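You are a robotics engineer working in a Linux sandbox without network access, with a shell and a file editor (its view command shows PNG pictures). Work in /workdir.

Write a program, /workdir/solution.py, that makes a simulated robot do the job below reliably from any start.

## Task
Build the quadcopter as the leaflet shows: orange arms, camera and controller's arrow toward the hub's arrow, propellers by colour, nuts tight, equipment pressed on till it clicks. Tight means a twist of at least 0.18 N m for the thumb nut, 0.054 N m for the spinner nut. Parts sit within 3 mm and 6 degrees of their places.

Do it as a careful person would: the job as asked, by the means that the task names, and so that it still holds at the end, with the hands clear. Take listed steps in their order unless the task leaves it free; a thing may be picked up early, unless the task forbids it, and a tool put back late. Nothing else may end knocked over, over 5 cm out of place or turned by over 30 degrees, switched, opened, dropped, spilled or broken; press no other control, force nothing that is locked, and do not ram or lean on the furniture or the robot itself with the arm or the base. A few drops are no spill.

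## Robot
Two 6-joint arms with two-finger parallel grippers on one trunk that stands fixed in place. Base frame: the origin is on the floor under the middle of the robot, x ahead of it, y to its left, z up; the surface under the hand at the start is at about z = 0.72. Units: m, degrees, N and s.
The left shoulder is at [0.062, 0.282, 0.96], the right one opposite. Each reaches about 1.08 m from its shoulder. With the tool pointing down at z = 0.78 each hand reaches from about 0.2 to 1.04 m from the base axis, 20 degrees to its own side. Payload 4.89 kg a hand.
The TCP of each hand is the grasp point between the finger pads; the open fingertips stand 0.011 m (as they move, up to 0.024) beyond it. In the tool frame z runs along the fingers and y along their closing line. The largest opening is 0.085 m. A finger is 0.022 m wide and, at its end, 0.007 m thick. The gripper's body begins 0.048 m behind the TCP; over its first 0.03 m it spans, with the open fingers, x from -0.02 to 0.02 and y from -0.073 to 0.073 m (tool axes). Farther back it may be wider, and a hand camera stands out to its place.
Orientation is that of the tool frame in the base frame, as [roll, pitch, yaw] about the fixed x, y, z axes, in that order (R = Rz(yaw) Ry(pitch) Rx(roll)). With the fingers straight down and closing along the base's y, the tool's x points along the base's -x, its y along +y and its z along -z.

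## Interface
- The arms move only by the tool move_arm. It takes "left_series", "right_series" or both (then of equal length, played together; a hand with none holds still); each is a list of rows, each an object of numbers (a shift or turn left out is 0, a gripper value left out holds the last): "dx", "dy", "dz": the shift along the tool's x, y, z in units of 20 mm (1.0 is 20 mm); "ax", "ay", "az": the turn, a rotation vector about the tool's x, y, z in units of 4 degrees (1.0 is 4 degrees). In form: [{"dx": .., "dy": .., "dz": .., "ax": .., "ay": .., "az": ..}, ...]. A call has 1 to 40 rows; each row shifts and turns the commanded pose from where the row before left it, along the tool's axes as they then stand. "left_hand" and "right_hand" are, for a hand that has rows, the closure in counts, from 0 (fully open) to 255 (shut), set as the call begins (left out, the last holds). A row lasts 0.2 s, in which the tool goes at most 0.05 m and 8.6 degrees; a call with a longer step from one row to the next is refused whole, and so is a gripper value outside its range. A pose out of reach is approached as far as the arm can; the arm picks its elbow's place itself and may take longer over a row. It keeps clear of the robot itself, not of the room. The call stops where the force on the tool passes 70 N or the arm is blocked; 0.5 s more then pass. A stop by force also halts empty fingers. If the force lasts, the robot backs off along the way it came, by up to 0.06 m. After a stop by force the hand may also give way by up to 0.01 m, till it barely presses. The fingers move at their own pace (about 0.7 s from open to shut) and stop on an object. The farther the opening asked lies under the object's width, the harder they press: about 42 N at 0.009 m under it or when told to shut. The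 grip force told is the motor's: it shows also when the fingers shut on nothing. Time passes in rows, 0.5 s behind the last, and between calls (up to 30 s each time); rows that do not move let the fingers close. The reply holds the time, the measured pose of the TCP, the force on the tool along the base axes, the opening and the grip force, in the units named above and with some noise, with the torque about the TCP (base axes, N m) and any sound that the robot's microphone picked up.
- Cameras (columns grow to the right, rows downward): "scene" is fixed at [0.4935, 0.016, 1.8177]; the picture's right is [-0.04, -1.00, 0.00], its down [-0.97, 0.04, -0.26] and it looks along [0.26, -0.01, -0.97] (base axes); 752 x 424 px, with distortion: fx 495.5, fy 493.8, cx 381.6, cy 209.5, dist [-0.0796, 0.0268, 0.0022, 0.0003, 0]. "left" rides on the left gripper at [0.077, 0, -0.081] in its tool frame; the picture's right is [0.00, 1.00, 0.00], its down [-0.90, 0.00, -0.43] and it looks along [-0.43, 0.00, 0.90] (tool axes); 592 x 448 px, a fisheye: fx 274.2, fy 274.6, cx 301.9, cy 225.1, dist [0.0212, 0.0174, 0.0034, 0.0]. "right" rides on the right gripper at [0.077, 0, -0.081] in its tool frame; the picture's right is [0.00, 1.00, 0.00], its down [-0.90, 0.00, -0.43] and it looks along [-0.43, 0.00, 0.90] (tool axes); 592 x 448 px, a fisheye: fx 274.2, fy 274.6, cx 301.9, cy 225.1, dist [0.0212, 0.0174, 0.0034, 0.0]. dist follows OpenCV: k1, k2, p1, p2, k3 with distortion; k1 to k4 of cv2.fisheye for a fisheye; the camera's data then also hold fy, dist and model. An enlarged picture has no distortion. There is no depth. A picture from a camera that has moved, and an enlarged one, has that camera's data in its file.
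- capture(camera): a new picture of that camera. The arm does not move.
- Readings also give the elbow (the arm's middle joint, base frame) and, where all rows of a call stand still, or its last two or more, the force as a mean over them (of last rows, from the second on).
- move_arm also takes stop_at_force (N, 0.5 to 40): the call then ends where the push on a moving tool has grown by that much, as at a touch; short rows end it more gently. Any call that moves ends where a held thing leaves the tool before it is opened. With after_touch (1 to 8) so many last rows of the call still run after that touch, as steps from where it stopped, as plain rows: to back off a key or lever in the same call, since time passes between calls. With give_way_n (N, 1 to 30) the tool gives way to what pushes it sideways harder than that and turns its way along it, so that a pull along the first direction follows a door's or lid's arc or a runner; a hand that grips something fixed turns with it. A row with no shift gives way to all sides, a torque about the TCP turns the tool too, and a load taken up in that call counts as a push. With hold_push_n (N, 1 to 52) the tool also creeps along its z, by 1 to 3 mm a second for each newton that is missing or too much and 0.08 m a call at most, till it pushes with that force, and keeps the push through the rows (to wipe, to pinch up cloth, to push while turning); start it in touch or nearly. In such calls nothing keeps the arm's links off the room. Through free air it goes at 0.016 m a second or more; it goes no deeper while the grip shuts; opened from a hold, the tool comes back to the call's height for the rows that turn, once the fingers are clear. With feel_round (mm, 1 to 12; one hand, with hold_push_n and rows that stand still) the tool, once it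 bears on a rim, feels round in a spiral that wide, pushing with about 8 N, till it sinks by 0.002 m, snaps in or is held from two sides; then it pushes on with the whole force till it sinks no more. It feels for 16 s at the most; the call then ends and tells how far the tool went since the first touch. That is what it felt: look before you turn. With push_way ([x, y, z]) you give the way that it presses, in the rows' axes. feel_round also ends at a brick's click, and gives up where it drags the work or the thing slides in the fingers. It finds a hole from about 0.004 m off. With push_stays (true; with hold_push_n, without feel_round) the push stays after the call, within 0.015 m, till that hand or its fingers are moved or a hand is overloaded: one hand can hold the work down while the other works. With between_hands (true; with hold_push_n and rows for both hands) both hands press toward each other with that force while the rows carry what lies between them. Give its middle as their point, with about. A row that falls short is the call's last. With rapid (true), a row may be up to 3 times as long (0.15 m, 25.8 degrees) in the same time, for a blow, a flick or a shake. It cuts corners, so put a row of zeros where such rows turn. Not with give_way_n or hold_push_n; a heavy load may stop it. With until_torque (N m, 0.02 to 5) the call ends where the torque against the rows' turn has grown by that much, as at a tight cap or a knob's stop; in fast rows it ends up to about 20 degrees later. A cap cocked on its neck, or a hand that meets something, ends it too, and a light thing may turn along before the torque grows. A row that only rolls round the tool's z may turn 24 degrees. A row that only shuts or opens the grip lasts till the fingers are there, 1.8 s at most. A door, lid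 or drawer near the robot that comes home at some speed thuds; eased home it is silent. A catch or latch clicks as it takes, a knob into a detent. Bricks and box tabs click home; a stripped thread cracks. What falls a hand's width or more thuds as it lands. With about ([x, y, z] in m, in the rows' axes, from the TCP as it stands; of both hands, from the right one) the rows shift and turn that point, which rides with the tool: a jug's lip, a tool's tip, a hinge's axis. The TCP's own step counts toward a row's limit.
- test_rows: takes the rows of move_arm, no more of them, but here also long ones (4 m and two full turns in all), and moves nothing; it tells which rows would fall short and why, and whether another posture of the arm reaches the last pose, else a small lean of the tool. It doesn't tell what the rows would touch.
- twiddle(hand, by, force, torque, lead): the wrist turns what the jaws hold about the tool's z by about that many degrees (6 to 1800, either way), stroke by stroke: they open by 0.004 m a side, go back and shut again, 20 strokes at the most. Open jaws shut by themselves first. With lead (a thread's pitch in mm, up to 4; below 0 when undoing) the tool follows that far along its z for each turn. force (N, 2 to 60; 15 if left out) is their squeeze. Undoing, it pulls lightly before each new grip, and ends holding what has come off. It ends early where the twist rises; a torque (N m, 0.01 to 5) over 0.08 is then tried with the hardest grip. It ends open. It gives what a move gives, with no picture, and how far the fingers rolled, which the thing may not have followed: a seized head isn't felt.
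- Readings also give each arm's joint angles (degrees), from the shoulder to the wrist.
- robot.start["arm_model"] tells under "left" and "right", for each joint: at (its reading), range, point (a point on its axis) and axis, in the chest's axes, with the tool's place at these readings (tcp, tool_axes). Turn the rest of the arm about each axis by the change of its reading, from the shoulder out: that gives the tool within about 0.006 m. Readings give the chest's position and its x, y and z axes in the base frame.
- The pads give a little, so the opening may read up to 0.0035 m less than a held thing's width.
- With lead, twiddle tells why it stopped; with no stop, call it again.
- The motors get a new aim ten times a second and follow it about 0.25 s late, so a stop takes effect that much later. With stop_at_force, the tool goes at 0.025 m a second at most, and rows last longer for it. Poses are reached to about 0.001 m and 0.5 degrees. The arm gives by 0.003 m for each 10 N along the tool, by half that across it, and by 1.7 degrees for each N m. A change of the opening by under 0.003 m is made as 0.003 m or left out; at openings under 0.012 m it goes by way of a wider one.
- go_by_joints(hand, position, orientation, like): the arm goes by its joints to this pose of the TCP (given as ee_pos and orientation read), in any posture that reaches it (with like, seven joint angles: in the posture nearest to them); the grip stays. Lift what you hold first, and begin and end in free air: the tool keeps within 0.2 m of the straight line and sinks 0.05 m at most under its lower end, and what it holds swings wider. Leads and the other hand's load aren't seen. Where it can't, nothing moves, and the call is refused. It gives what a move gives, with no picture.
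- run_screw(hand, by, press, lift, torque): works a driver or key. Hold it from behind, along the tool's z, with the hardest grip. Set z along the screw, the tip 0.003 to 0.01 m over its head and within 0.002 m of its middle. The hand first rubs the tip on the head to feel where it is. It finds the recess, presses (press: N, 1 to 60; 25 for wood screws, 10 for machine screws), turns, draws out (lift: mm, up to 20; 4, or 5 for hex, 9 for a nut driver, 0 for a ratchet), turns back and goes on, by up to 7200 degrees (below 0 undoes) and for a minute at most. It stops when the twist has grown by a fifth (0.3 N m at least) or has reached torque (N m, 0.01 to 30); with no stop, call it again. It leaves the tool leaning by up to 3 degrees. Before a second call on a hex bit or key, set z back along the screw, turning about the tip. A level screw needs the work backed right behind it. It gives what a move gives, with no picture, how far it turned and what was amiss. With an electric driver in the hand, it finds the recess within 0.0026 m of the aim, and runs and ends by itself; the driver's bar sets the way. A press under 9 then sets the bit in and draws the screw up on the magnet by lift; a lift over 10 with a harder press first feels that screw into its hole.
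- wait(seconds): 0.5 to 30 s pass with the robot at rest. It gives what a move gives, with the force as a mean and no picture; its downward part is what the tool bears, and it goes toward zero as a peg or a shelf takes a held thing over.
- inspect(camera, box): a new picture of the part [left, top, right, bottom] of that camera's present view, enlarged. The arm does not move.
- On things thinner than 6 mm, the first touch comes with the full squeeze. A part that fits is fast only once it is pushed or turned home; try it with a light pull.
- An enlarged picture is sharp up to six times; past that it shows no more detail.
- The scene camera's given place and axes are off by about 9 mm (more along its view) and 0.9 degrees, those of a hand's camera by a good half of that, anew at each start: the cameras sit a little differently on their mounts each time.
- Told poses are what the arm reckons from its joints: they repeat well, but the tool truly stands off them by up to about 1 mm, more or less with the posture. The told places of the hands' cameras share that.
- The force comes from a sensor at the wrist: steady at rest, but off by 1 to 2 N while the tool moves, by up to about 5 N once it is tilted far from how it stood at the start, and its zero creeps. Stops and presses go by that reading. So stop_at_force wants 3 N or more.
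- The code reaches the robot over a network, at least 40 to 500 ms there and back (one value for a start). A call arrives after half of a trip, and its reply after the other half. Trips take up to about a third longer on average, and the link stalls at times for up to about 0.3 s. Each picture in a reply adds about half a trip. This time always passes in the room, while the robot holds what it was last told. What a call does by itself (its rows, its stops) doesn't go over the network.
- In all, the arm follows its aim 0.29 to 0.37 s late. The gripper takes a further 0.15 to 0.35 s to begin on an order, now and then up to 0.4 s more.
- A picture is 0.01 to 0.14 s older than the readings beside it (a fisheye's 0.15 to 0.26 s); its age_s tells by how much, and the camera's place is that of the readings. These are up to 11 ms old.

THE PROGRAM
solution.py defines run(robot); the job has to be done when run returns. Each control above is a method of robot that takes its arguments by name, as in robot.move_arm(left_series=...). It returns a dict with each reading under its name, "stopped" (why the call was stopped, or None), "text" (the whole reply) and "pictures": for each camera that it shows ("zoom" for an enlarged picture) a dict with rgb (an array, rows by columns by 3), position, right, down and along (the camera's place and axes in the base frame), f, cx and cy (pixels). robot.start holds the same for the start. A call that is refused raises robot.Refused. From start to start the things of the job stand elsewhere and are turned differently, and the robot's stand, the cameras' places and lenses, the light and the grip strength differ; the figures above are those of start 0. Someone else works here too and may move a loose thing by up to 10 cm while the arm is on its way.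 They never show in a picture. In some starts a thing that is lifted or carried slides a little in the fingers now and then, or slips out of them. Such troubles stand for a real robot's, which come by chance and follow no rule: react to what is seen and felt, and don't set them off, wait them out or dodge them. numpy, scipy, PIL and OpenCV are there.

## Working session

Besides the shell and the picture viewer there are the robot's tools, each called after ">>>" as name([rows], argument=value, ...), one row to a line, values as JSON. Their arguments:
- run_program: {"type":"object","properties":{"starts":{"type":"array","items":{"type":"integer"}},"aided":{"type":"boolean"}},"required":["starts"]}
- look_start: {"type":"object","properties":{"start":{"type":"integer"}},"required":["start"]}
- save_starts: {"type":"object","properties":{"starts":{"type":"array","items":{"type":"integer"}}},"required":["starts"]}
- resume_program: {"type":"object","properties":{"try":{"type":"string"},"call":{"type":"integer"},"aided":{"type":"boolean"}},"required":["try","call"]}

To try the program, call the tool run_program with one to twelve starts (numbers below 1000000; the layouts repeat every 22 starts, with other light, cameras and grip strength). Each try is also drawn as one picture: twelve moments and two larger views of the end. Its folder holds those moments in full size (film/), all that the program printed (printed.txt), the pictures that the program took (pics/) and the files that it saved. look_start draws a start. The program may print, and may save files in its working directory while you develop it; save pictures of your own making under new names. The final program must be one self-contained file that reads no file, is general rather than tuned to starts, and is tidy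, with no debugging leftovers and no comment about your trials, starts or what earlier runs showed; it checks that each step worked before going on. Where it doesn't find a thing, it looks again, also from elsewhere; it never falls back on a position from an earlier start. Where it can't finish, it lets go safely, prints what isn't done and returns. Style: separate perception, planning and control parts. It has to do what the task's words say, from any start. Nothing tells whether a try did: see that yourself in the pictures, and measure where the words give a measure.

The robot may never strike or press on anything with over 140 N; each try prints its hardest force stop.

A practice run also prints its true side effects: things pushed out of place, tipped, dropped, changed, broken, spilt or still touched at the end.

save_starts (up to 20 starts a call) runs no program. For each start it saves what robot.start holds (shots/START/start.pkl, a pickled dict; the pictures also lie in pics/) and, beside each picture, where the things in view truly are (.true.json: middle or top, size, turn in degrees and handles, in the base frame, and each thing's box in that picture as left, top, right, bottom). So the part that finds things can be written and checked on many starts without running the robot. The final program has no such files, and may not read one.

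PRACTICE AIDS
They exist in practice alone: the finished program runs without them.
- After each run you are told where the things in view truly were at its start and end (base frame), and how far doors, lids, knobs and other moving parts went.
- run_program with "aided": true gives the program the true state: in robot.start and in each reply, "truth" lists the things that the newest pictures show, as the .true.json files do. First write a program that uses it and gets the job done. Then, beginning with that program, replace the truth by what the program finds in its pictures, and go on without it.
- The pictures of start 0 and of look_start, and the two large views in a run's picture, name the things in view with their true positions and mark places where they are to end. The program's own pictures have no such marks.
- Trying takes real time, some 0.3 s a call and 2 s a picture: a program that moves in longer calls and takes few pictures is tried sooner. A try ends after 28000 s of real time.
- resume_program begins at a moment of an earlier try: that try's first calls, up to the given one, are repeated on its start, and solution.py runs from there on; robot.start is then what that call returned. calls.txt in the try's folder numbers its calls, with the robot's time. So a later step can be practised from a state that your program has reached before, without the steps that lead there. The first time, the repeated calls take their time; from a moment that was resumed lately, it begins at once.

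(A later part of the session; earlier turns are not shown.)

```bash
cd /workdir && cat src/f_plan.py src/e_linkage.py
```

```text
# ======================================================================================
# Planning: free space and paths
# ======================================================================================

def thinned(points, spacing):
    return points[np.unique(np.floor(points / spacing), axis=0, return_index=True)[1]]


def underside(shape, spacing):
    """Points on a shape's edges and on its faces that look along z."""
    over = turn(X, 180)
    return thinned(np.vstack([shape.wire, carry(over, shape.from_above(over, spacing)[0])]), spacing)


@functools.cache
def hand_points(*openings):
    """Points of the fingertips and of the rest of the hand, in the tool frame, for openings in millimetres."""
    fingers = [finger_shape(opening).solids for opening in openings]
    tips = [underside(Shape(solids[k:k + 2]), 4 * MM) for solids in fingers for k in (1, 4)]
    bulk = underside(Shape(fingers[0][::3] + wrist_solids()), 10 * MM)
    return np.vstack([points[(points[:, 2] > points[:, 2].max() - 9 * MM) | (np.arange(len(points)) % 3 == 0)]
                      for points in tips]), bulk


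@functools.cache
def load_points(kind):
    return thinned(np.vstack([kind.shape.wire, kind.shape.from_above(np.eye(4), 4 * MM)[0]]), 6 * MM)


class Terrain:
    """The height of all that stands on the table, widened by three margins."""

    def __init__(self, bodies, leftovers):
        self.height = np.array(leftovers, np.float32)
        for shape, T in bodies:
            points = shape.from_above(T, CELL)[0]
            np.maximum.at(self.height, cell_of(points), points[:, 2] - TABLE)
        self.near, self.wide = (cv2.dilate(self.height, disc(margin)) for margin in (2 * MM, 10 * MM))
        self.far = cv2.dilate(self.height, np.ones((51, 51), np.uint8))

    @staticmethod
    def gaps(height, poses, points):
        placed = points @ poses[:, :3, :3].transpose(0, 2, 1) + poses[:, None, :3, 3]
        return (placed[..., 2] - TABLE - height[cell_of(placed)]).min(1)

    def postures(self, linkage, tools):
        """Joint angles, and the spare to the joints' limits: below zero also where a link would hit something."""
        joints, spare, links = linkage.solve(tools)
        camera = tools[:, :3, :3] @ CAMERA_MOUNT[:3, 3] + tools[:, :3, 3]
        free = (links[..., 2] - TABLE - self.far[cell_of(links)]).min(1) > 70 * MM
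        free &= np.linalg.norm(links[:, 2:4] - camera[:, None], axis=2).min(1) > 95 * MM
        for point in linkage.keep_off:
            free &= np.linalg.norm(np.concatenate([links, camera[:, None]], 1) - point, axis=2).min(1) > 0.19
        return joints, np.where(free, spare, -1.0)

    def room(self, tools, *openings):
        """How much lower each tool pose could be before fingers or hand come too near to something."""
        tips, bulk = hand_points(*(round(opening / MM) for opening in openings))
        return np.minimum(self.gaps(self.near, tools, tips) - 1.1 * MM, self.gaps(self.wide, tools, bulk) - 3 * MM)


def leg(A, B, spin_by):
    """Poses from A to B: the tool's lean changes evenly, while it spins about the vertical by an angle."""
    count = 1 + int(max(length(B[:3, 3] - A[:3, 3]) / 0.015, abs(spin_by) / 7, angle_between(A[:3, 2], B[:3, 2]) / 5))
    shares = np.linspace(0, 1, count + 1)[1:, None]
    leans = [rotation_vector(swing(-Z, T[:3, 2])) for T in (A, B)]
    turns = (Rotation.from_rotvec(leans[0] + shares * (leans[1] - leans[0]), degrees=True)
             * Rotation.from_rotvec((spin_of(A) + shares * spin_by) * Z, degrees=True))
    poses = np.tile(np.eye(4), (count, 1, 1))
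    poses[:, :3, :3], poses[:, :3, 3] = turns.as_matrix() @ DOWN[:3, :3], A[:3, 3] + shares * (B[:3, 3] - A[:3, 3])
    return poses


def spin_of(T):
    """A tool's turn about the vertical, once its lean is taken away."""
    return bearing((swing(T[:3, 2], -Z) @ T @ inverse(DOWN))[:3, 0])


def plan_path(linkage, terrain, A, B, opening, load=np.zeros((0, 3))):
    """Tool poses from A to B that keep hand, load and arm clear and within reach; None if none is found."""
    points = np.vstack([*hand_points(round(opening / MM)), load])
    joints = linkage.solve([A, B])[0]
    spin_by = wrap(spin_of(B) - spin_of(A))
    spin_by += 360 * np.round(((joints[1] - joints[0])[::5] @ np.sign(linkage.axes[::5, 2]) - spin_by) / 360)
    ends = terrain.gaps(terrain.wide, np.array([A, B]), points)
    least_spare = min(terrain.postures(linkage, np.array([A, B]))[1].min(), 2) - 2
    detours = sorted(itertools.product((0, 0.02, 0.045, 0.07, 0.1, 0.15, 0.22), (0, 0.04, 0.1, 0.2), (0, 1)), key=sum)
    for rise, pull, straighten in detours:
        stops = [A]
        for T in (A, B):
            above = shift(0, 0, max(min(A[2, 3], B[2, 3]) + rise - T[2, 3], rise / 4)) @ T
            inward = shift(pull * unit(np.r_[linkage.points[0, :2] - T[:2, 3], 0])) @ above
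            inward = about(inward[:3, 3], swing(T[:3, 2], -Z)) @ inward if straighten else inward
            stops += [between(T, above, 0.3 if pull else 1), inward][::1 if T is A else -1]
        stops.append(B)
        path = np.concatenate([leg(P, Q, spin_by * (k == 2)) for k, (P, Q) in enumerate(zip(stops, stops[1:]))])
        along, spare = terrain.postures(linkage, path)
        from_ends = np.linalg.norm(path[:, None, :3, 3] - [A[:3, 3], B[:3, 3]], axis=2)
        needed = np.minimum((ends + 0.4 * from_ends).min(1), 22 * MM) - MM
        if (spare.min() >= least_spare and abs(np.diff(along, axis=0)).max() < 40
                and (terrain.gaps(terrain.wide, path, points) >= needed).all()):
            return path
    return None


def strain(joints, spare):
    """A cost for postures near the arm's limits."""
    return 0.15 * np.maximum(14 - spare, 0) + (joints[:, 5] / 170) ** 2


def viewpoints(linkage, terrain, point, distance):
    """Tool poses from which the hand's camera can look at a point with the fingers open, and their costs."""
    toward = bearing(point - linkage.points[0])
    leans = [(0, 0)] + [(tilt, toward + side) for tilt in (16, 32, 46) for side in (0, -45, 45, -100, 100)]
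    tools = np.array([shift(point) @ turn(Z, way) @ turn(Y, -tilt) @ turn(Z, spin_by - way) @ DOWN
                      @ shift(-carry(CAMERA_MOUNT, far * Z)) for far in (distance, distance + 0.06)
                      for tilt, way in leans for spin_by in range(0, 360, 30)])
    joints, spare = terrain.postures(linkage, tools)
    sights = point - (tools @ CAMERA_MOUNT)[:, :3, 3]
    slant = np.degrees(np.arccos(-unit(sights)[:, 2]))
    cost = strain(joints, spare) + (slant / 32) ** 2 + 15 * np.linalg.norm(sights, axis=1)
    good = (spare > 3) & (slant < 60) & (terrain.room(tools, WIDEST) > 20 * MM)
    lines = point - sights[:, None] * np.linspace(0.12, 1, 30)[:, None]
    good &= (lines[..., 2] > TABLE + terrain.near[cell_of(lines)]).all(1)
    return tools[good], joints[good], cost[good]


def varied_views(linkage, terrain, point, distance, joints_now, count, turning):
    """Some viewpoints that are easy to reach one after the other and look from different sides, and their cost.

    turning: how much it matters that the hand is turned differently, too.
    """
    tools, joints, costs = viewpoints(linkage, terrain, point, distance)
    sights, chosen, total, alike = unit(point - (tools @ CAMERA_MOUNT)[:, :3, 3]), [], 0.0, np.zeros(len(tools))
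    for _ in range(min(count, len(tools))):
        now = costs + alike + abs(joints - joints_now).max(1) / 150
        k = now.argmin()
        apart = np.linalg.norm(sights - sights[k], axis=1) / 0.6 + turning * np.linalg.norm(tools[:, :3, 0] - tools[k, :3, 0], axis=1)
        alike = np.maximum(alike, 6 * np.maximum(1 + turning - apart, 0))
        chosen, total, joints_now = chosen + [tools[k]], total + now[k], joints[k]
    return chosen, total if len(chosen) == count else np.inf


# ======================================================================================
# Planning: grips, and moving a part from one place to another
# ======================================================================================

LOOK_BACK, LIFT, SPARE_OPENING, RELEASE_OPENING = 70 * MM, 30 * MM, 16 * MM, 9 * MM
OVER = pose(np.diag([1.0, -1.0, -1.0]))


@dataclasses.dataclass
class Transfer:
    """grip: the tool in the part's frame.  skew: how far the jaws are turned from square to the part."""
    side: str
    grip: np.ndarray
    width: float
    opening: float
    skew: float
    goal: np.ndarray

    def tool_for(self, T):
        tool = T @ self.grip
        return about(carry(tool, tip_reach(self.width) * Z), turn(Z, self.skew)) @ tool


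def grips_for(thing, seating):
    """Tool poses in a part's frame that suit the way it lies, with their widths and costs."""
    kind, T, slant, found = thing.kind, thing.pose, 0.72 if thing.astray else 0.27, []
    for pinch in kind.pinches:
        if abs((T @ pinch.frame)[2, 1]) > slant or (seating and not pinch.seat_depths):
            continue
        line = np.linspace(-pinch.half, pinch.half, 41)
        offsets, depths = (grid.ravel() for grid in (
            np.meshgrid([0.0], pinch.seat_depths) if seating else
            np.meshgrid(np.array([0, -3, 3, -6, 6]) * MM, np.arange(-6 * MM, pinch.half + 5 * MM, MM))))
        for pitch in np.arange(-kind.lean, kind.lean + 1, 10) if seating else range(0, 360, 15):
            frame = pinch.frame @ turn(Y, pitch) @ OVER
            if (T @ frame)[2, 2] > -0.4:
                continue
            along, across = -np.cos(np.radians(pitch)) * line, -np.sin(np.radians(pitch)) * line
            covered = 2 * pinch.half * ((along <= depths[:, None]) & (abs(across - offsets[:, None]) <= 11 * MM)).mean(1)
            grips = np.tile(frame, (len(depths), 1, 1))
            grips[:, :3, 3] = carry(frame, np.c_[offsets, 0 * depths, depths - tip_reach(pinch.width)])
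            cost = 4 * np.maximum(1 - covered / min(2 * pinch.half, 11 * MM), 0) + abs(offsets) / (8 * MM) + pinch.rank
            cost += 0.6 * np.arange(len(depths)) + abs(pitch) / 8 if seating else abs(depths - 0.6 * pinch.half) / (12 * MM)
            good = covered >= min(3.2 * MM, 1.2 * pinch.half)
            found.append((grips[good], np.full(good.sum(), pinch.width), cost[good]))
    return [np.concatenate(column) for column in zip(*found)] if found else None


def over_table(tools, widths):
    """Whether the pads' corners stay above the table."""
    lowest = (tools[:, 2, 3] + tools[:, 2, 2] * tip_reach(widths) - abs(tools[:, 2, 0]) * PAD_WIDTH / 2
              - abs(tools[:, 2, 1]) * (widths / 2 + 15 * MM))
    return lowest > TABLE + 1.1 * MM


def straddles(shape, grip, width, opening):
    """Whether the hand can close on a part without meeting it anywhere but between the pads."""
    x, y, z = np.abs(carry(inverse(grip), shape.wire) - [0, 0, tip_reach(width)]).T
    behind = carry(inverse(grip), shape.wire)[:, 2] < tip_reach(width) + 0.3 * MM
    fingers = (x < np.where(z < 34 * MM, 12 * MM, 21 * MM)) & (y > width / 2 + MM)
    fingers &= y < opening / 2 + np.interp(z / MM, [4, 6, 34, 44], [9, 15, 16, 34]) * MM
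    return not (behind & (fingers | ((z > 62 * MM) & (x < 24 * MM)) | (z > 98 * MM))).any()


def lean_cost(tools):
    return (np.degrees(np.arccos(np.clip(-tools[:, 2, 2], -1, 1))) / 35) ** 2


def backed(tools, by):
    return tools @ shift(0, 0, -by)


def picks(thing, linkage, terrain, grips, skew, spare_opening):
    """Which of the grips a hand can take a thing with where it lies, the openings for them, and the costs."""
    poses, widths, costs = grips
    tools, tips = thing.pose @ poses, tip_reach(widths)[:, None]
    points = tools[:, :3, 3] + tools[:, :3, 2] * tips
    tools = turn(Z, skew) @ tools
    tools[:, :3, 3] = points - tools[:, :3, 2] * tips
    openings = (widths + PAD_WIDTH * np.sin(np.radians(abs(skew)))) / np.cos(np.radians(skew)) + spare_opening
    good = np.nonzero(over_table(tools, widths) & (openings < WIDEST))[0]
    for stage in (tools, shift(0, 0, LIFT) @ tools, backed(tools, LOOK_BACK)):
        good = good[terrain.postures(linkage, stage[good])[1] > 0]
    costs = costs[good] + lean_cost(tools[good]) + strain(*terrain.postures(linkage, tools[good]))
    order = np.argsort(costs)
    return good[order], tools[good[order]], openings[good[order]], costs[order]


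def transfers(thing, goals, goal_costs, linkages, terrain, seating, askew):
    """Ways to take a thing and set it at one of the goal poses, the easiest first.

    The terrain holds all but the thing itself.  seating: the goals are seats on the build, not on the table.
    askew: the part may be taken with the jaws not square to it.
    """
    grips = grips_for(thing, seating)
    ways = [(0, SPARE_OPENING), (0, 8 * MM)] + [(skew, 10 * MM) for skew in (15, -15, 28, -28, 38, -38) if askew]
    for skew, spare_opening in ways if grips else ():
        options = []
        for side, linkage in linkages.items():
            kept = 0
            for k, tool, opening, cost in zip(*picks(thing, linkage, terrain, grips, skew, spare_opening)):
                grip, width = grips[0][k], grips[1][k]
                puts = goals @ grip
                good = np.nonzero(over_table(puts, np.full(len(puts), width)) & (puts[:, 2, 2] < -0.4))[0]
                if (not len(good) or terrain.room(np.array([tool, tool @ shift(0, 0, -0.03)]), opening, width).min() < 0
                        or not straddles(thing.kind.shape, grip, width, opening)):
                    continue
                for stage in (puts, shift(0, 0, thing.kind.hover + LIFT) @ puts, backed(puts, LOOK_BACK)):
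                    good = good[terrain.postures(linkage, stage[good])[1] > 1]
                costs = goal_costs[good] + lean_cost(puts[good]) + strain(*terrain.postures(linkage, puts[good]))
                tight = terrain.gaps(terrain.wide, tool[None], hand_points(round(opening / MM))[0])[0] < 0
                for j in np.argsort(costs)[:40]:
                    if terrain.room(puts[good[j]][None], width + RELEASE_OPENING)[0] >= 0:
                        options.append((cost + costs[j] + tight, Transfer(side, grip, width, opening, skew, goals[good[j]])))
                        kept += 1
                        break
                if kept >= 25:
                    break
        yield from (transfer for _, transfer in sorted(options, key=lambda option: option[0]))


def free_spots(occupied, table, radius, near, count=10):
    """Places with free table round them, those near a point first, and their costs."""
    clear = np.minimum(distance_to(occupied) - radius, distance_to(~table) - radius + 15 * MM)
    clear[np.arange(CELLS[0]) % 5 > 0] = clear[:, np.arange(CELLS[1]) % 5 > 0] = 0
    spots, clear = cell_points(clear > 22 * MM, TABLE), clear[clear > 22 * MM]
    costs = (4 * np.linalg.norm(spots - near, axis=1) + 40 * np.maximum(70 * MM - clear, 0)
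             + 25 * np.maximum(np.linalg.norm(spots[:, :2], axis=1) - 0.74, 0))
    chosen = []
    while len(chosen) < count and np.isfinite(costs).any():
        chosen.append((spots[costs.argmin()], costs.min()))
        costs = np.where(np.linalg.norm(spots - chosen[-1][0], axis=1) < 60 * MM, np.inf, costs)
    return chosen


@functools.cache
def whole_shape():
    return Shape([solid.moved(step.on_hub) for step in STEPS for solid in step.kind.shape.solids])


def rank_sites(fixed, loose, table, linkages):
    """Where to build, best first: clear of what is fixed, with little to clear away, and all seats in reach."""
    outline = thinned(whole_shape().from_above(np.eye(4), CELL)[0] * [1, 1, 0], 12 * MM)[:, :2]
    feet = np.array([carry(step.on_hub, 97 * MM * X)[:2] for step in STEPS if step.number == 2])
    middles, yaws = np.mgrid[0.46:0.82:0.01, -0.24:0.25:0.02, :1].reshape(3, -1).T + TABLE * Z, np.arange(0, 360, 15)

    def least(distances, points):
        return np.stack([distances[cell_of(middles[:, None, :2] + points @ turn(Z, yaw)[:2, :2].T)].min(1)
                         for yaw in yaws], 1)

    costs = (4 * np.hypot(middles[:, 0] - 0.6, middles[:, 1]))[:, None] + 100 * (least(distance_to(fixed), outline) < 25 * MM)
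    costs += 1.5 * np.cos(np.radians(yaws)) ** 2
    edge = least(distance_to(~table), feet)
    costs += 100 * (edge < 20 * MM) + 20 * np.maximum(60 * MM - edge, 0)
    for thing in loose:
        gap = least(distance_to(footprint(*thing.body)), outline)
        costs += (gap < 30 * MM) * (3 if thing.kind.propped else 1.2) + 10 * np.clip(60 * MM - gap, 0, 30 * MM)
    tools = [np.array([step.on_hub @ twin @ step.kind.pinches[0].frame @ OVER @ shift(0, 0, -20 * MM)
                       for twin in step.kind.twins()[::5 if not step.kind.fold else 1]]) for step in STEPS]
    sites = []
    for i, j in zip(*np.unravel_index(np.argsort(costs, axis=None)[:150], costs.shape)):
        site = shift(middles[i]) @ turn(Z, yaws[j])
        spares = np.array([[linkage.solve(site @ options)[1].max() for linkage in linkages.values()] for options in tools])
        sites.append((costs[i, j] + 0.1 * np.clip(12 - spares, 0, 12).sum() + 50 * (spares.max(1) < 3).sum(), site))
    return [site for _, site in sorted(sites, key=lambda found: found[0])]


def resting_goals(thing, rests, spots, facing):
    """New poses for a part on free spots, and their costs.

    Upright, its front should have the bearing given as facing; else its top should point to a side, where the
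    hand can lean to stand it up.
    """
    goals, costs, fold = [], [], thing.kind.fold
    for rest in rests:
        upright = tilt_of(rest) < 15
        twins = [np.eye(4)] if upright else thing.kind.twins()[::1 if fold else 2]
        for (spot, cost), yaw, twin in itertools.product(spots if upright else spots[:4], ROUND[::1 if upright else 2], twins):
            goal = shift(spot) @ turn(Z, yaw) @ rest @ twin
            if not upright:
                cost += abs(abs(bearing(goal[:3, 2])) - 65) / 40
            elif fold and facing is not None:
                cost += abs(wrap(yaw - facing, 360 / fold)) / 60
            alike = angle_between(goal[:3, 2], thing.pose[:3, 2]) < 35 and (
                not (upright and fold) or abs(wrap(yaw - bearing(thing.pose[:3, 0]), 360 / fold)) < 35)
            goals.append(goal)
            costs.append(cost + 20 * (alike and length(spot[:2] - thing.middle[:2]) < 80 * MM))
    return np.array(goals), np.array(costs)


def first_workable(thing, options, linkages, terrain, homes):
    """The first of some transfers for which there are paths to the part and on to the goal; None if there is none."""
    for transfer in itertools.islice(options, 40):
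        linkage, tool = linkages[transfer.side], transfer.tool_for(thing.pose)
        above_goal = shift(0, 0, thing.kind.hover + LIFT) @ transfer.goal @ transfer.grip
        load = carry(inverse(transfer.grip), load_points(thing.kind))
        if (plan_path(linkage, terrain, homes[transfer.side], backed(tool, LOOK_BACK), transfer.opening) is not None
                and plan_path(linkage, terrain, shift(0, 0, LIFT) @ tool, above_goal, transfer.width, load) is not None):
            return transfer
    return None


# ======================================================================================
# Planning: a second hand holds the deck while the thumb nut is turned
# ======================================================================================

DECK_WIDTH, SWEEP = 48 * MM, range(-90, 91, 30)


def arm_balls(linkage, tools, opening):
    """Balls that cover a hand and its arm at some tool poses: rows of a centre and a radius."""
    points = thinned(np.vstack(hand_points(round(opening / MM))), 18 * MM)
    hand = np.vstack([carry(tool, points) for tool in tools])
    links = linkage.solve(tools)[2]
    links = np.linspace(links[:, :-1], links[:, 1:], 4).reshape(-1, 3)
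    return np.c_[np.vstack([hand, links]), np.repeat([6 * MM, 62 * MM], [len(hand), len(links)])]


def gap_between(balls, others):
    return (cdist(balls[:, :3], others[:, :3]) - balls[:, 3:] - others[:, 3]).min()


def plan_steadying(deck, on_nut, worker, helper, home, terrain):
    """The helper's grip in the deck's frame, and the worker's pose on the nut that leaves room for it; or None.

    worker and helper are the arms' linkages.  The terrain holds all but the deck and the nut.
    """
    grips = [turn(Z, end) @ shift(76 * MM, 0, -MM) @ turn(Y, lean) @ turn(Z, roll) @ OVER @ shift(0, 0, -tip_reach(DECK_WIDTH))
             for end in (0, 180) for lean, roll in ((30, 0), (38, 0), (45, 0), (50, 180), (58, 180))]
    opening, now, options = DECK_WIDTH + SPARE_OPENING, worker.solve(on_nut)[0][0, 5], []
    for grip in grips:
        tools = np.array([backed(deck @ grip, by) for by in (0, LOOK_BACK)])
        joints, spare = terrain.postures(helper, tools)
        path = plan_path(helper, terrain, home, tools[1], opening) if spare.min() > 3 else None
        if path is None or terrain.room(tools, opening, DECK_WIDTH).min() < 0:
            continue
        there, on_way = arm_balls(helper, tools, opening), arm_balls(helper, path[::3], WIDEST)
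        for roll in range(-180, 181, 30):
            sweep = np.array([on_nut @ turn(Z, roll + extra) for extra in SWEEP])
            turned, free = terrain.postures(worker, sweep)
            if free.min() > 2 and abs(abs(turned[:, 5].mean() - now) - abs(roll)) < 5:
                gap = min(gap_between(there, arm_balls(worker, sweep, 35 * MM)),
                          gap_between(on_way, arm_balls(worker, sweep[3:4], 35 * MM)) - 10 * MM)
                cost = strain(joints, spare).max() + strain(turned, free).max() + abs(roll) / 200 - min(gap, 35 * MM) / (5 * MM)
                options += [(cost, grip, sweep[3])] if gap > 8 * MM else []
    return min(options, key=lambda option: option[0])[1:] if options else None


# ======================================================================================
# Planning: arm postures
# ======================================================================================

DOWN = pose(np.diag([-1.0, 1.0, -1.0]))
SIDES = ('left', 'right')


def spin(vectors, axis, angles):
    """Turns vectors about a unit axis by angles in radians."""
    c, s = np.cos(angles)[..., None], np.sin(angles)[..., None]
    return vectors * c + np.cross(axis, vectors) * s + (vectors * axis).sum(-1, keepdims=True) * axis * (1 - c)


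def angle_round(axis, a, b):
    """The turn about a unit axis, in radians, that takes a toward b."""
    flat = (a * b).sum(-1) - (a * axis).sum(-1) * (b * axis).sum(-1)
    return np.arctan2((np.cross(a, b) * axis).sum(-1), flat)


class Linkage:
    """Closed-form joint angles of one arm, in the posture family that it starts in.

    keep_off holds points of the other arm as that waits.
    """

    def __init__(self, start, side):
        model, used = start['arm_model'][side], [0, 1, 3, 4, 5, 6]
        chest = pose(np.array(start['chest axes']).T, start['chest position'])
        self.zero, self.limits = np.array(model['at'])[used], np.array(model['range'])[used]
        self.points = carry(chest, np.array(model['point'])[used])
        self.axes = unit(np.array(model['axis'])[used] @ chest[:3, :3].T)
        self.tool = chest @ pose(np.array(model['tool_axes']).T, model['tcp'])
        self.wrist = self.points[4] + self.axes[4] * ((self.points[5] - self.points[4]) @ self.axes[4])
        self.keep_off = ()

    def solve(self, tools):
        """For tool poses: joint angles, the spare to the nearest limit in degrees, and points along the links."""
        moves = np.asarray(tools).reshape(-1, 4, 4) @ np.linalg.inv(self.tool)
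        R, base, up, n = moves[:, :3, :3], self.points[0], self.axes[0], self.axes[1]
        wrist = R @ self.wrist + moves[:, :3, 3] - base
        ahead = unit(np.cross(n, up) * (np.cross(n, up) @ (self.wrist - base)))
        reach = np.linalg.norm(np.cross(wrist, up), axis=1)
        aside = (self.wrist - base) @ n
        q1 = angle_round(up, n * aside + ahead * np.sqrt(np.maximum(reach ** 2 - aside ** 2, 1e-9))[:, None], wrist)
        wrist, roll = spin(wrist, up, -q1) + base, spin(R @ self.axes[5], up, -q1)
        yaw = unit(np.cross(n, roll)) * np.sign(np.cross(n, self.axes[5]) @ self.axes[4])
        pitch = angle_round(n, self.axes[4], yaw)
        q5 = angle_round(self.axes[4], self.axes[5], spin(roll, n, -pitch))
        mark = spin(spin(spin(R @ self.tool[:3, 0], up, -q1), n, -pitch), self.axes[4], -q5)
        q6 = angle_round(self.axes[5], self.tool[:3, 0], mark)

        def flat(v):
            return v - (v @ n)[..., None] * n

        upper, fore = flat(self.points[2] - self.points[1]), flat(self.points[3] - self.points[2])
        fourth = wrist - spin(self.wrist - self.points[3], n, pitch)
        span = flat(fourth - self.points[1])
        cosine = ((span ** 2).sum(1) - upper @ upper - fore @ fore) / (2 * length(upper) * length(fore))
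        bent = angle_round(n, upper, fore)
        q3 = np.sign(bent) * np.arccos(np.clip(cosine, -1, 1)) - bent
        q2 = angle_round(n, upper + spin(fore, n, q3), span)
        signs = np.sign(self.axes[2:4] @ n)
        q = self.zero + np.degrees(np.stack([q1, q2, q3 * signs[0], (pitch - q2 - q3) * signs[1], q5, q6], 1))
        middle = self.limits.mean(1)
        q = middle + wrap(q - middle)
        spare = np.minimum(q - self.limits[:, 0], self.limits[:, 1] - q) - [0, 0, 18, 0, 0, 0]
        spare[:, 4] = 70 - abs(abs(q[:, 4]) - 90)
        elbow = self.points[1] + spin(self.points[2] - self.points[1], n, q2)
        knee = wrist - spin(self.wrist - self.points[4], n, pitch)
        links = np.stack([elbow, (elbow + fourth) / 2, fourth, knee, wrist], 1)
        return q, spare.min(1), spin(links - base, up, q1[:, None]) + base
```

```bash
cd /workdir && cat src/b_parts.py src/bb_kinds.py; head -20 src/a_geometry.py
```

```text
def hub_shape():
    corners = [(i * a, j * b) for a, b in ((55.43, 22.96), (22.96, 55.43)) for i in (-1, 1) for j in (-1, 1)]
    solids = [prism(corners, 15, 19, 'dark'), prism(mirrored([(33.9, 11.2), (52.2, 0)]), 18.9, 19.2, 'orange'),
              lathe([(2.92, 19), (2.92, 35.4), (1.85, 38)], 'brass', 0, 36), lathe([(30, 0), (30, 15)], 'black'),
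              lathe([(2.9, 19), (2.9, 30.2)], 'black'), lathe([(2.9, 30.2), (2.9, 45.5), (2, 47)], 'steel')]
    for r, i, j in itertools.product((28, 46), (-0.7071, 0.7071), (-0.7071, 0.7071)):
        solids += [lathe([(2.46, 19), (2.46, 26.1), (1.31, 28.2)], 'black', i * r, j * r),
                   lathe([(1.31, 28), (1.31, 28.23)], 'steel', i * r, j * r)]
    return Shape(solids)


def arm_shape(colour):
    rings = [(7, 0, 4.2, 'black'), (14, 19, 29, colour), (12.9, 29, 31.8, 'steel'), (12.9, 31.8, 41.9, 'black'),
             (12.9, 41.9, 47.4, 'steel'), (8, 47.4, 50.1, 'steel')]
    return Shape([prism(mirrored([(-10, 7), (-8, 9), (97, 9)]), 19, 29, colour), hole(2.82, 29), hole(2.82, 29, 18),
                  lathe([(6.6, 4.2), (8.7, 19)], colour, 97), hole(11.1, 47.4, 97),
                  lathe([(2.5, 50.1), (2.5, 69.5), (1.47, 71)], 'steel', 97)]
                 + [lathe([(r, low), (r, high)], c, 97) for r, low, high, c in rings]
                 + [block(39, 85, y - 1, y + 1, 29, 29.8, c) for y, c in ((2, 'yellow'), (0, 'black'), (-2, 'red'))])


def deck_shape():
    solids = [prism(mirrored([(98, 18), (92, 24), (-88, 24), (-112, 12)]), 0, 4.1, 'grey'),
              prism(mirrored([(48, 24), (22, 48), (-22, 48), (-48, 24)]), 0, 4.1, 'grey'),
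              hole(3.25, 4.1), hole(3.25, 4.1, 0, 36), lathe([(2.9, 4.1), (2.9, 14), (1.8, 16)], 'dark', -98)]
    for x, a, b, wall in ((44, 14.6, 14.6, 4), (81, 9.6, 11.6, 3), (-52.5, 28.6, 15.6, 3)):
        for s in (-1, 1):
            solids += [block(x - a - wall, x + a + wall, s * b, s * (b + wall), 4.1, 7.1, 'dark'),
                       block(x + s * a, x + s * (a + wall), -b, b, 4.1, 7.1, 'dark')]
    return Shape(solids)


def thumb_nut_shape():
    return Shape([lathe([(13, 0), (13, 12), (12.2, 12.8)], 'brass'), hole(3.28, 12.8)])


def case(a, b, height, colour):
    """A box with bevelled top and bottom, by its half length, half width and height."""
    return stack([(a - 0.8, b - 0.8, 0), (a, b, 0.8), (a, b, height - 1), (a - 1, b - 1, height)], colour)


def camera_shape():
    lens = lathe([(6.9, 9), (6.9, 19), (6.2, 19.75)], 'black').moved(shift(0, 0, 13 * MM) @ turn(Y, 90))
    return Shape([case(9.05, 11.05, 21.8, 'red'), lens])


def battery_shape():
    return Shape([case(28.05, 15.05, 21.8, 'yellow'), stack([(7.3, 15.25, 14), (7.3, 15.25, 22)], 'dark')])


def controller_shape():
    return Shape([case(14, 14, 14.6, 'purple'), prism(mirrored([(1.95, 6.1), (11.2, 0)]), 14.5, 14.95, 'white')])


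def canopy_shape():
    return Shape([stack([(42.6, 21.9, 0), (42.6, 21.9, 19.7), (33.4, 13, 28)], 'blue'),
                  stack([(27, 3.5, 27.9), (27, 3.5, 28.2)], 'white')])


def mast_shape():
    return Shape([lathe([(10.3, 0), (10.3, 13.75)], 'black'), lathe([(3.9, 13.75), (3.9, 39.8)], 'black'),
                  lathe([(15.5, 39.8), (15.5, 48.7), (13, 51.9)], 'white')])


def propeller_shape(colour, twist):
    solids = [lathe([(7.4, 0), (7.4, 10.9)], colour), hole(2.75, 10.9)]
    widths = ((7, 4.4), (17, 7.85), (30, 9.26), (47, 7.87), (58, 5.2), (63.5, 1.6))
    for s in (-1, 1):
        solids.append(Solid([(s * r * MM, s * j * w * MM, (z + j * w * twist) * MM)
                             for r, w in widths for j in (-1, 1) for z in (5.3, 6.3)], colour))
    return Shape(solids)


def spinner_shape():
    return Shape([lathe([(9, 0), (9, 11), (8.4, 13.75), (7, 17.1), (3, 21.3)], 'chrome'),
                  lathe([(2.7, -0.03), (2.7, 0.2)], 'black')])


LEAFLET = Shape([stack([(98, 212, 0), (3, 212, 285)], 'white', 98)])
PAD_WIDTH, PAD_LENGTH, WIDEST = 22 * MM, 37.5 * MM, 85 * MM
CAMERA_MOUNT = pose(np.array([[0, 1, 0], [-0.9028, 0, -0.4301], [-0.4301, 0, 0.9028]]).T, (0.077, 0, -0.0813))


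def tip_reach(opening):
    """How far the fingertips stand beyond the TCP."""
    return MM * np.interp(opening / MM, [0, 11, 21, 32, 40, 52, 68, 85], [23.9, 24.3, 24.1, 23.4, 22.5, 20.4, 16.7, 10.9])


@functools.lru_cache(None)
def finger_shape(millimetres):
    """Both fingers and the palm at an opening, in the tool frame."""
    y, tip = millimetres / 2, tip_reach(millimetres * MM) / MM
    links = ((14, y + 1, tip - 38), (14, y + 14, tip - 36), (14, y + 31, tip - 46), (19, y + 1, tip - 50),
             (19, 13, -85), (19, max(y + 33, 56), -95))
    solids = [block(-18, 18, -30, 30, -112, -50, 'black')]
    for s in (-1, 1):
        solids += [block(-11, 11, s * y, s * (y + 7.5), tip - 37.5, tip, 'steel'),
                   block(-7.5, 7.5, s * (y + 7), s * (y + 13), tip - 40, tip - 6, 'black'),
                   Solid([(i * a * MM, s * b * MM, z * MM) for i in (-1, 1) for a, b, z in links], 'black')]
    return Shape(solids)


def wrist_solids():
    return [lathe([(38, -180), (38, -108)], 'black', facets=8), block(-57, -30, -20, 20, -133, -94, 'black'),
            block(36, 106, -16, 16, -126, -84, 'black'), lathe([(45, -242), (45, -180)], 'black', facets=8)]


# ======================================================================================
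# The job: kinds of parts, how each is taken, and the leaflet's steps
# ======================================================================================

TABLE = 0.72
ROUND = range(0, 360, 15)


@dataclasses.dataclass
class Pinch:
    """A line on a part that the pads close on.  The frame's z runs along it and its y across the jaws."""
    frame: np.ndarray
    half: float
    width: float
    seat_depths: tuple = ()
    rank: float = 2.0


def pinches(width, low, high, bearings=(0, 180), x=0.0, tips=(), rank=0.0):
    """Pinches on an upright line; the hand's camera lies toward the bearing.

    tips: the heights of the fingertips at which the part can be put on, best first.  rank: a cost for taking it there.
    """
    middle = (low + high) / 2
    return [Pinch(shift(x * MM, 0, middle * MM) @ turn(Z, b), (high - low) / 2 * MM, width * MM,
                  tuple((middle - tip) * MM for tip in tips), rank) for b in bearings]


def end_pinches(height, half):
    """Pinches from a part's underside to its top."""
    return [Pinch(shift(0, 0, height / 2 * MM) @ turn(Y, b) @ turn(X, 90), half * MM, height * MM) for b in (0, 180)]


@dataclasses.dataclass
class Thread:
    """pitch: in millimetres.  travel: from the first touch to the seat.  torque: what it is tightened with."""
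    pitch: float
    travel: float
    torque: float


@dataclasses.dataclass(eq=False)
class Kind:
    """A kind of part.

    fold: how many turns about z look alike (0: round).  hover: the gap over the seat for aiming.
    focus: the radius of what is looked at for that.  lean: how far the hand may lean as it puts the part on.
    propped: poses on the wooden rests.
    """
    name: str
    shape: Shape
    fold: int
    pinches: list
    hover: float
    focus: float = 30 * MM
    lean: float = 0.0
    snaps: bool = False
    thread: Thread = None
    propped: tuple = ()

    def rests(self):
        """The ways it can lie on the table, each centred on the origin; the most upright comes first."""
        points = self.shape.points
        planes = ConvexHull(points - self.shape.centroid).equations
        downs, heights = planes[:, :3], -planes[:, 3]
        stable = ((downs * heights[:, None]) @ downs.T - heights).max(1) < 1e-5
        stable &= (heights < 1.8 * heights.min() + 2 * MM) | (downs[:, 2] < -0.97)
        kept = []
        for down in downs[stable][np.argsort(heights[stable])]:
            down = down if self.fold else np.array([length(down[:2]), 0, down[2]])
            twins = [carry(turn(Z, 360 * k / max(self.fold, 1)), down) for k in range(max(self.fold, 1))]
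            if all(angle_between(twin, other) > 25 for twin in twins for other in kept):
                kept.append(down)
        turns = [swing(down, -Z) for down in sorted(kept, key=lambda down: down[2])]
        return [shift(*-carry(R, self.shape.middle)[:2], -carry(R, points)[:, 2].min()) @ R for R in turns]

    def twins(self):
        return [turn(Z, a) for a in (np.arange(self.fold) * 360 / self.fold if self.fold else ROUND)]


def arm_kind(name, colour):
    beam = [pinch for rank, x in enumerate((62, 68, 52))
            for pinch in pinches(18, 19, 29, (180,), x, (14, 18, 22), rank) + pinches(18, 19, 29, (0,), x, rank=rank)]
    return Kind(name, arm_shape(colour), 1, beam + pinches(25.8, 33, 47, ROUND, 97, rank=3), 13 * MM, 50 * MM,
                lean=30, propped=(shift(-50.5 * MM, 0, 0),))


def deck_kind():
    tongues = [pinch for x, b, rank in ((-64, 0, 0), (64, 180, 0), (-76, 0, 1), (78, 180, 1))
               for pinch in pinches(48, 0, 4.1, (b,), x, (-1, 0.4, 1.4), rank) + pinches(48, 0, 4.1, (b + 180,), x, rank=rank)]
    on_holder = (shift(7 * MM, 0, 12 * MM),) + tuple(shift(7 * MM, 0, 11 * MM) @ turn(Y, a) for a in (-6, 6))
    return Kind('top deck', deck_shape(), 1, tongues, 22 * MM, 80 * MM, lean=40, propped=on_holder)


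def propeller_kind(colour, twist):
    return Kind(f'{colour} propeller', propeller_shape(colour, twist), 2, pinches(14.8, 0, 10.9, tips=(1.5,)), 24 * MM)


HUB = Kind('hub', hub_shape(), 1, pinches(5.8, 31, 45, ROUND, tips=(30, 34)), 10 * MM, 65 * MM, lean=30)
ORANGE_ARM, BLACK_ARM, DECK = arm_kind('orange arm', 'orange'), arm_kind('black arm', 'dark'), deck_kind()
THUMB_NUT = Kind('thumb nut', thumb_nut_shape(), 0, pinches(25.5, 0, 12, ROUND, tips=(5,)) + end_pinches(12.8, 10),
                 16 * MM, thread=Thread(1.0, 5.7 * MM, 0.25))
CAMERA = Kind('camera', camera_shape(), 1, pinches(22, 0, 20, tips=(6,)) + pinches(28.8, 7, 18, (90, 270), 5.4)
              + end_pinches(21.8, 8), 7 * MM, snaps=True)
BATTERY = Kind('battery', battery_shape(), 2, pinches(30, 0, 20, tips=(6,)) + pinches(56, 0, 20, (90, 270))
               + end_pinches(21.8, 13), 7 * MM, 40 * MM, snaps=True)
CONTROLLER = Kind('controller', controller_shape(), 1, pinches(28, 0, 13, tips=(4.5,)) + pinches(28, 0, 13, (90, 270))
                  + end_pinches(14.8, 12), 7 * MM, snaps=True)
CANOPY = Kind('canopy', canopy_shape(), 2, pinches(43.8, 0, 20, tips=(5,)), 20 * MM, 55 * MM, snaps=True)
MAST = Kind('mast', mast_shape(), 0, pinches(31, 39.8, 48.7, ROUND, tips=(38,)) + pinches(20.6, 0, 13.7, ROUND, rank=2)
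            + end_pinches(51.9, 9), 15 * MM, snaps=True)
GREEN_PROPELLER, WHITE_PROPELLER = propeller_kind('green', -0.3), propeller_kind('white', 0.3)
SPINNER = Kind('spinner nut', spinner_shape(), 0, pinches(18, 0, 11, ROUND, tips=(2,)) + end_pinches(21.3, 3),
               12 * MM, thread=Thread(0.8, 4.85 * MM, 0.11))


@dataclasses.dataclass(eq=False)
class Step:
    """One part's place in the frame of the part that carries it; number is the leaflet's."""
    number: int
    kind: Kind
    carrier: 'Step' = None
    seat: np.ndarray = dataclasses.field(default_factory=pose)

    @property
    def on_hub(self):
        return self.carrier.on_hub @ self.seat if self.carrier else self.seat


def leaflet_steps():
    hub = Step(1, HUB)
    arms = [Step(2, ORANGE_ARM if abs(a) < 90 else BLACK_ARM, hub, turn(Z, a) @ shift(28 * MM, 0, 0))
            for a in (45, -135, -45, 135)]
    deck = Step(3, DECK, hub, shift(0, 0, 29 * MM))
    on_deck = [Step(number, kind, deck, shift(x * MM, 0, 4.1 * MM)) for number, kind, x in (
        (4, THUMB_NUT, 0), (5, CAMERA, 81), (5, BATTERY, -52.5), (5, CONTROLLER, 44), (6, CANOPY, 23), (7, MAST, -98))]
    propellers = [Step(8, kind, arm, shift(97 * MM, 0, 51.1 * MM) @ turn(Z, 90))
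                  for arm, kind in zip(arms, 2 * [GREEN_PROPELLER] + 2 * [WHITE_PROPELLER])]
    spinners = [Step(9, SPINNER, arm, shift(97 * MM, 0, 62 * MM)) for arm in arms]
    return [hub, *arms, deck, *on_deck, *propellers, *spinners]


STEPS = leaflet_steps()
"""Builds the small quadcopter of the leaflet with two arms.

The file has four parts: the parts' shapes, perception (pictures to poses), planning (grasps,
free places, arm postures) and control (motions and the building steps).  Lengths are in metres
and angles in degrees; only the shapes are written in millimetres.  A pose is a 4 x 4 matrix.
"""
import contextlib
import dataclasses
import functools
import itertools

import cv2
import numpy as np
from scipy import ndimage
from scipy.optimize import least_squares
from scipy.spatial import ConvexHull, cKDTree
from scipy.spatial.distance import cdist
from scipy.spatial.transform import Rotation

MM = 0.001
```

```bash
cd /workdir && cat dev/sub.py; cat dev/t3.py; python3 -c "import pyflakes" ; python3 -c "import pylint"; python3 --version
```

```text
def sub(p,a,b):
    p='/workdir/'+p; s=open(p).read(); assert s.count(a)==1,(p,s.count(a),a); open(p,'w').write(s.replace(a,b))
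def cut(p,a,z,b):
    """replace from a up to (not including) z"""
    p='/workdir/'+p; s=open(p).read(); assert s.count(a)==1,(p,s.count(a),a); i=s.index(a); j=s.index(z,i+len(a)) if z else len(s); open(p,'w').write(s[:i]+b+s[j:])
"""offline planner test with perfect execution"""
from off import *
F=pickle.load(open('/workdir/dev/found16.pkl','rb')); KN={s.kind.name:s.kind for s in STEPS}
class R: pass
def ev(T): return '(%.2f %.2f t%.0f)'%(T[0,3],T[1,3],tilt_of(T))
class Mock(Builder):
    def travel(s,hand,goal,opening=None):
        try: super().travel(hand,goal,opening)
        except Setback: s.log.append('NOPATH %s->%s'%(ev(hand.pose),ev(goal))); s.jump(hand,goal,opening)
    def jump(s,h,goal,opening=None):
        h.pose=goal; h.joints=h.linkage.solve(goal)[0][0]
        if opening is not None: h.opening=opening
    def examine(s,thing):
        terrain, radius = s.terrain(), thing.kind.shape.radius + 15 * MM
        above = np.r_[thing.middle[:2], TABLE + terrain.near[cell_of(thing.middle)] + 2 * MM]
        plans = {side: varied_views(hand.linkage, terrain, above, 0.15 + radius / 2, hand.joints, 2, turning=0) for side, hand in s.hands.items()}
        hand=s.engage(min(plans, key=lambda side: plans[side][1])); t=plans[hand.side][0]
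        for tool in t: s.travel(hand,tool,WIDEST)
        a=angle_between(*[above-(T@CAMERA_MOUNT)[:3,3] for T in t]) if len(t)==2 else -1
        if a<22: s.log.append('views %s %.0f'%(thing.kind.name,a))
        thing.examined=True
        if thing.kind is DECK and thing.pose[2,3]>0.7205: thing.pose=shift(*thing.pose[:2,3],0.732 if thing.pose[0,3]<1.065 else 0.724)@turn(Z,bearing(thing.pose[:3,0]))
        thing.pose=shift(0,0,max(TABLE-carry(thing.pose,thing.kind.shape.points)[:,2].min(),0))@thing.pose; s.bench.learn(thing,thing.pose)
    def take(s,thing,tr):
        h=s.engage(tr.side); tool=tr.tool_for(thing.pose); s.travel(h,backed(tool,LOOK_BACK),tr.opening); s.jump(h,shift(0,0,LIFT)@tool,tr.width)
        h.hold=Hold(thing,inverse(tr.grip),tr.width); thing.examined=False; s.cur='%s%s %s l%.0f%s'%(thing.kind.name,ev(thing.pose),tr.side[0],angle_between(tool[:3,2],-Z),' skew%d'%tr.skew if tr.skew else '')+(' tight' if tr.opening<tr.width+0.009 else ''); return h
    def set_down(s,h,goal):
        t=goal@inverse(h.hold.pose); s.travel(h,shift(0,0,LIFT)@t); h.hold.thing.pose=goal; h.hold=None; s.jump(h,backed(t,LOOK_BACK)); s.log.append(s.cur+'->'+ev(goal)+'l%.0f'%angle_between(t[:3,2],-Z))
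    def seat(s,h,step,seat):
        g=s.bench.part(step.carrier).pose@seat; t=g@inverse(h.hold.pose); s.travel(h,shift(0,0,step.kind.hover+LIFT)@t); h.hold.thing.pose=g; h.hold=None; s.jump(h,backed(t,LOOK_BACK))
        if 'tight' in s.cur or angle_between(t[:3,2],-Z)>5: s.log.append(s.cur+' seat l%.0f'%angle_between(t[:3,2],-Z))
    def confirm(s,*a): pass
if __name__=='__main__':
  for st in map(int,sys.argv[1:]):
    D=load(st); r=R(); r.start=D['start']; b=Mock(r); b.log=[]; f=F[st]; b.rows=0
    for h in b.hands.values():
        def mv(*goals,step=0.045,opening=None,h=h): b.rows+=len(h.rows(goals,step)); b.jump(h,goals[-1],opening)
        h.move=mv; b.jump(h,h.home)
    B=b.bench; B.table,B.leaflet,B.leftovers=f['table'],f['leaflet'],f['left']; B.loose=[Thing(KN[n],T) for n,T in f['things']]; t0=time.time()
    for step in STEPS:
        try: b.build_in(step)
        except Setback as e: b.log.append('FAIL %s %s'%(e,[ev(t.pose) for t in B.loose if t.kind is step.kind])); break
    print(st,'site',b.site[:2,3],round(bearing(b.site[:3,0])),'t%.0f rows %d'%(time.time()-t0,b.rows),'\n   '+'\n   '.join(b.log),flush=True)
Python 3.13.15Traceback (most recent call last):
  File "<string>", line 1, in <module>
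    import pyflakes
ModuleNotFoundError: No module named 'pyflakes'
Traceback (most recent call last):
  File "<string>", line 1, in <module>
    import pylint
ModuleNotFoundError: No module named 'pylint'
```

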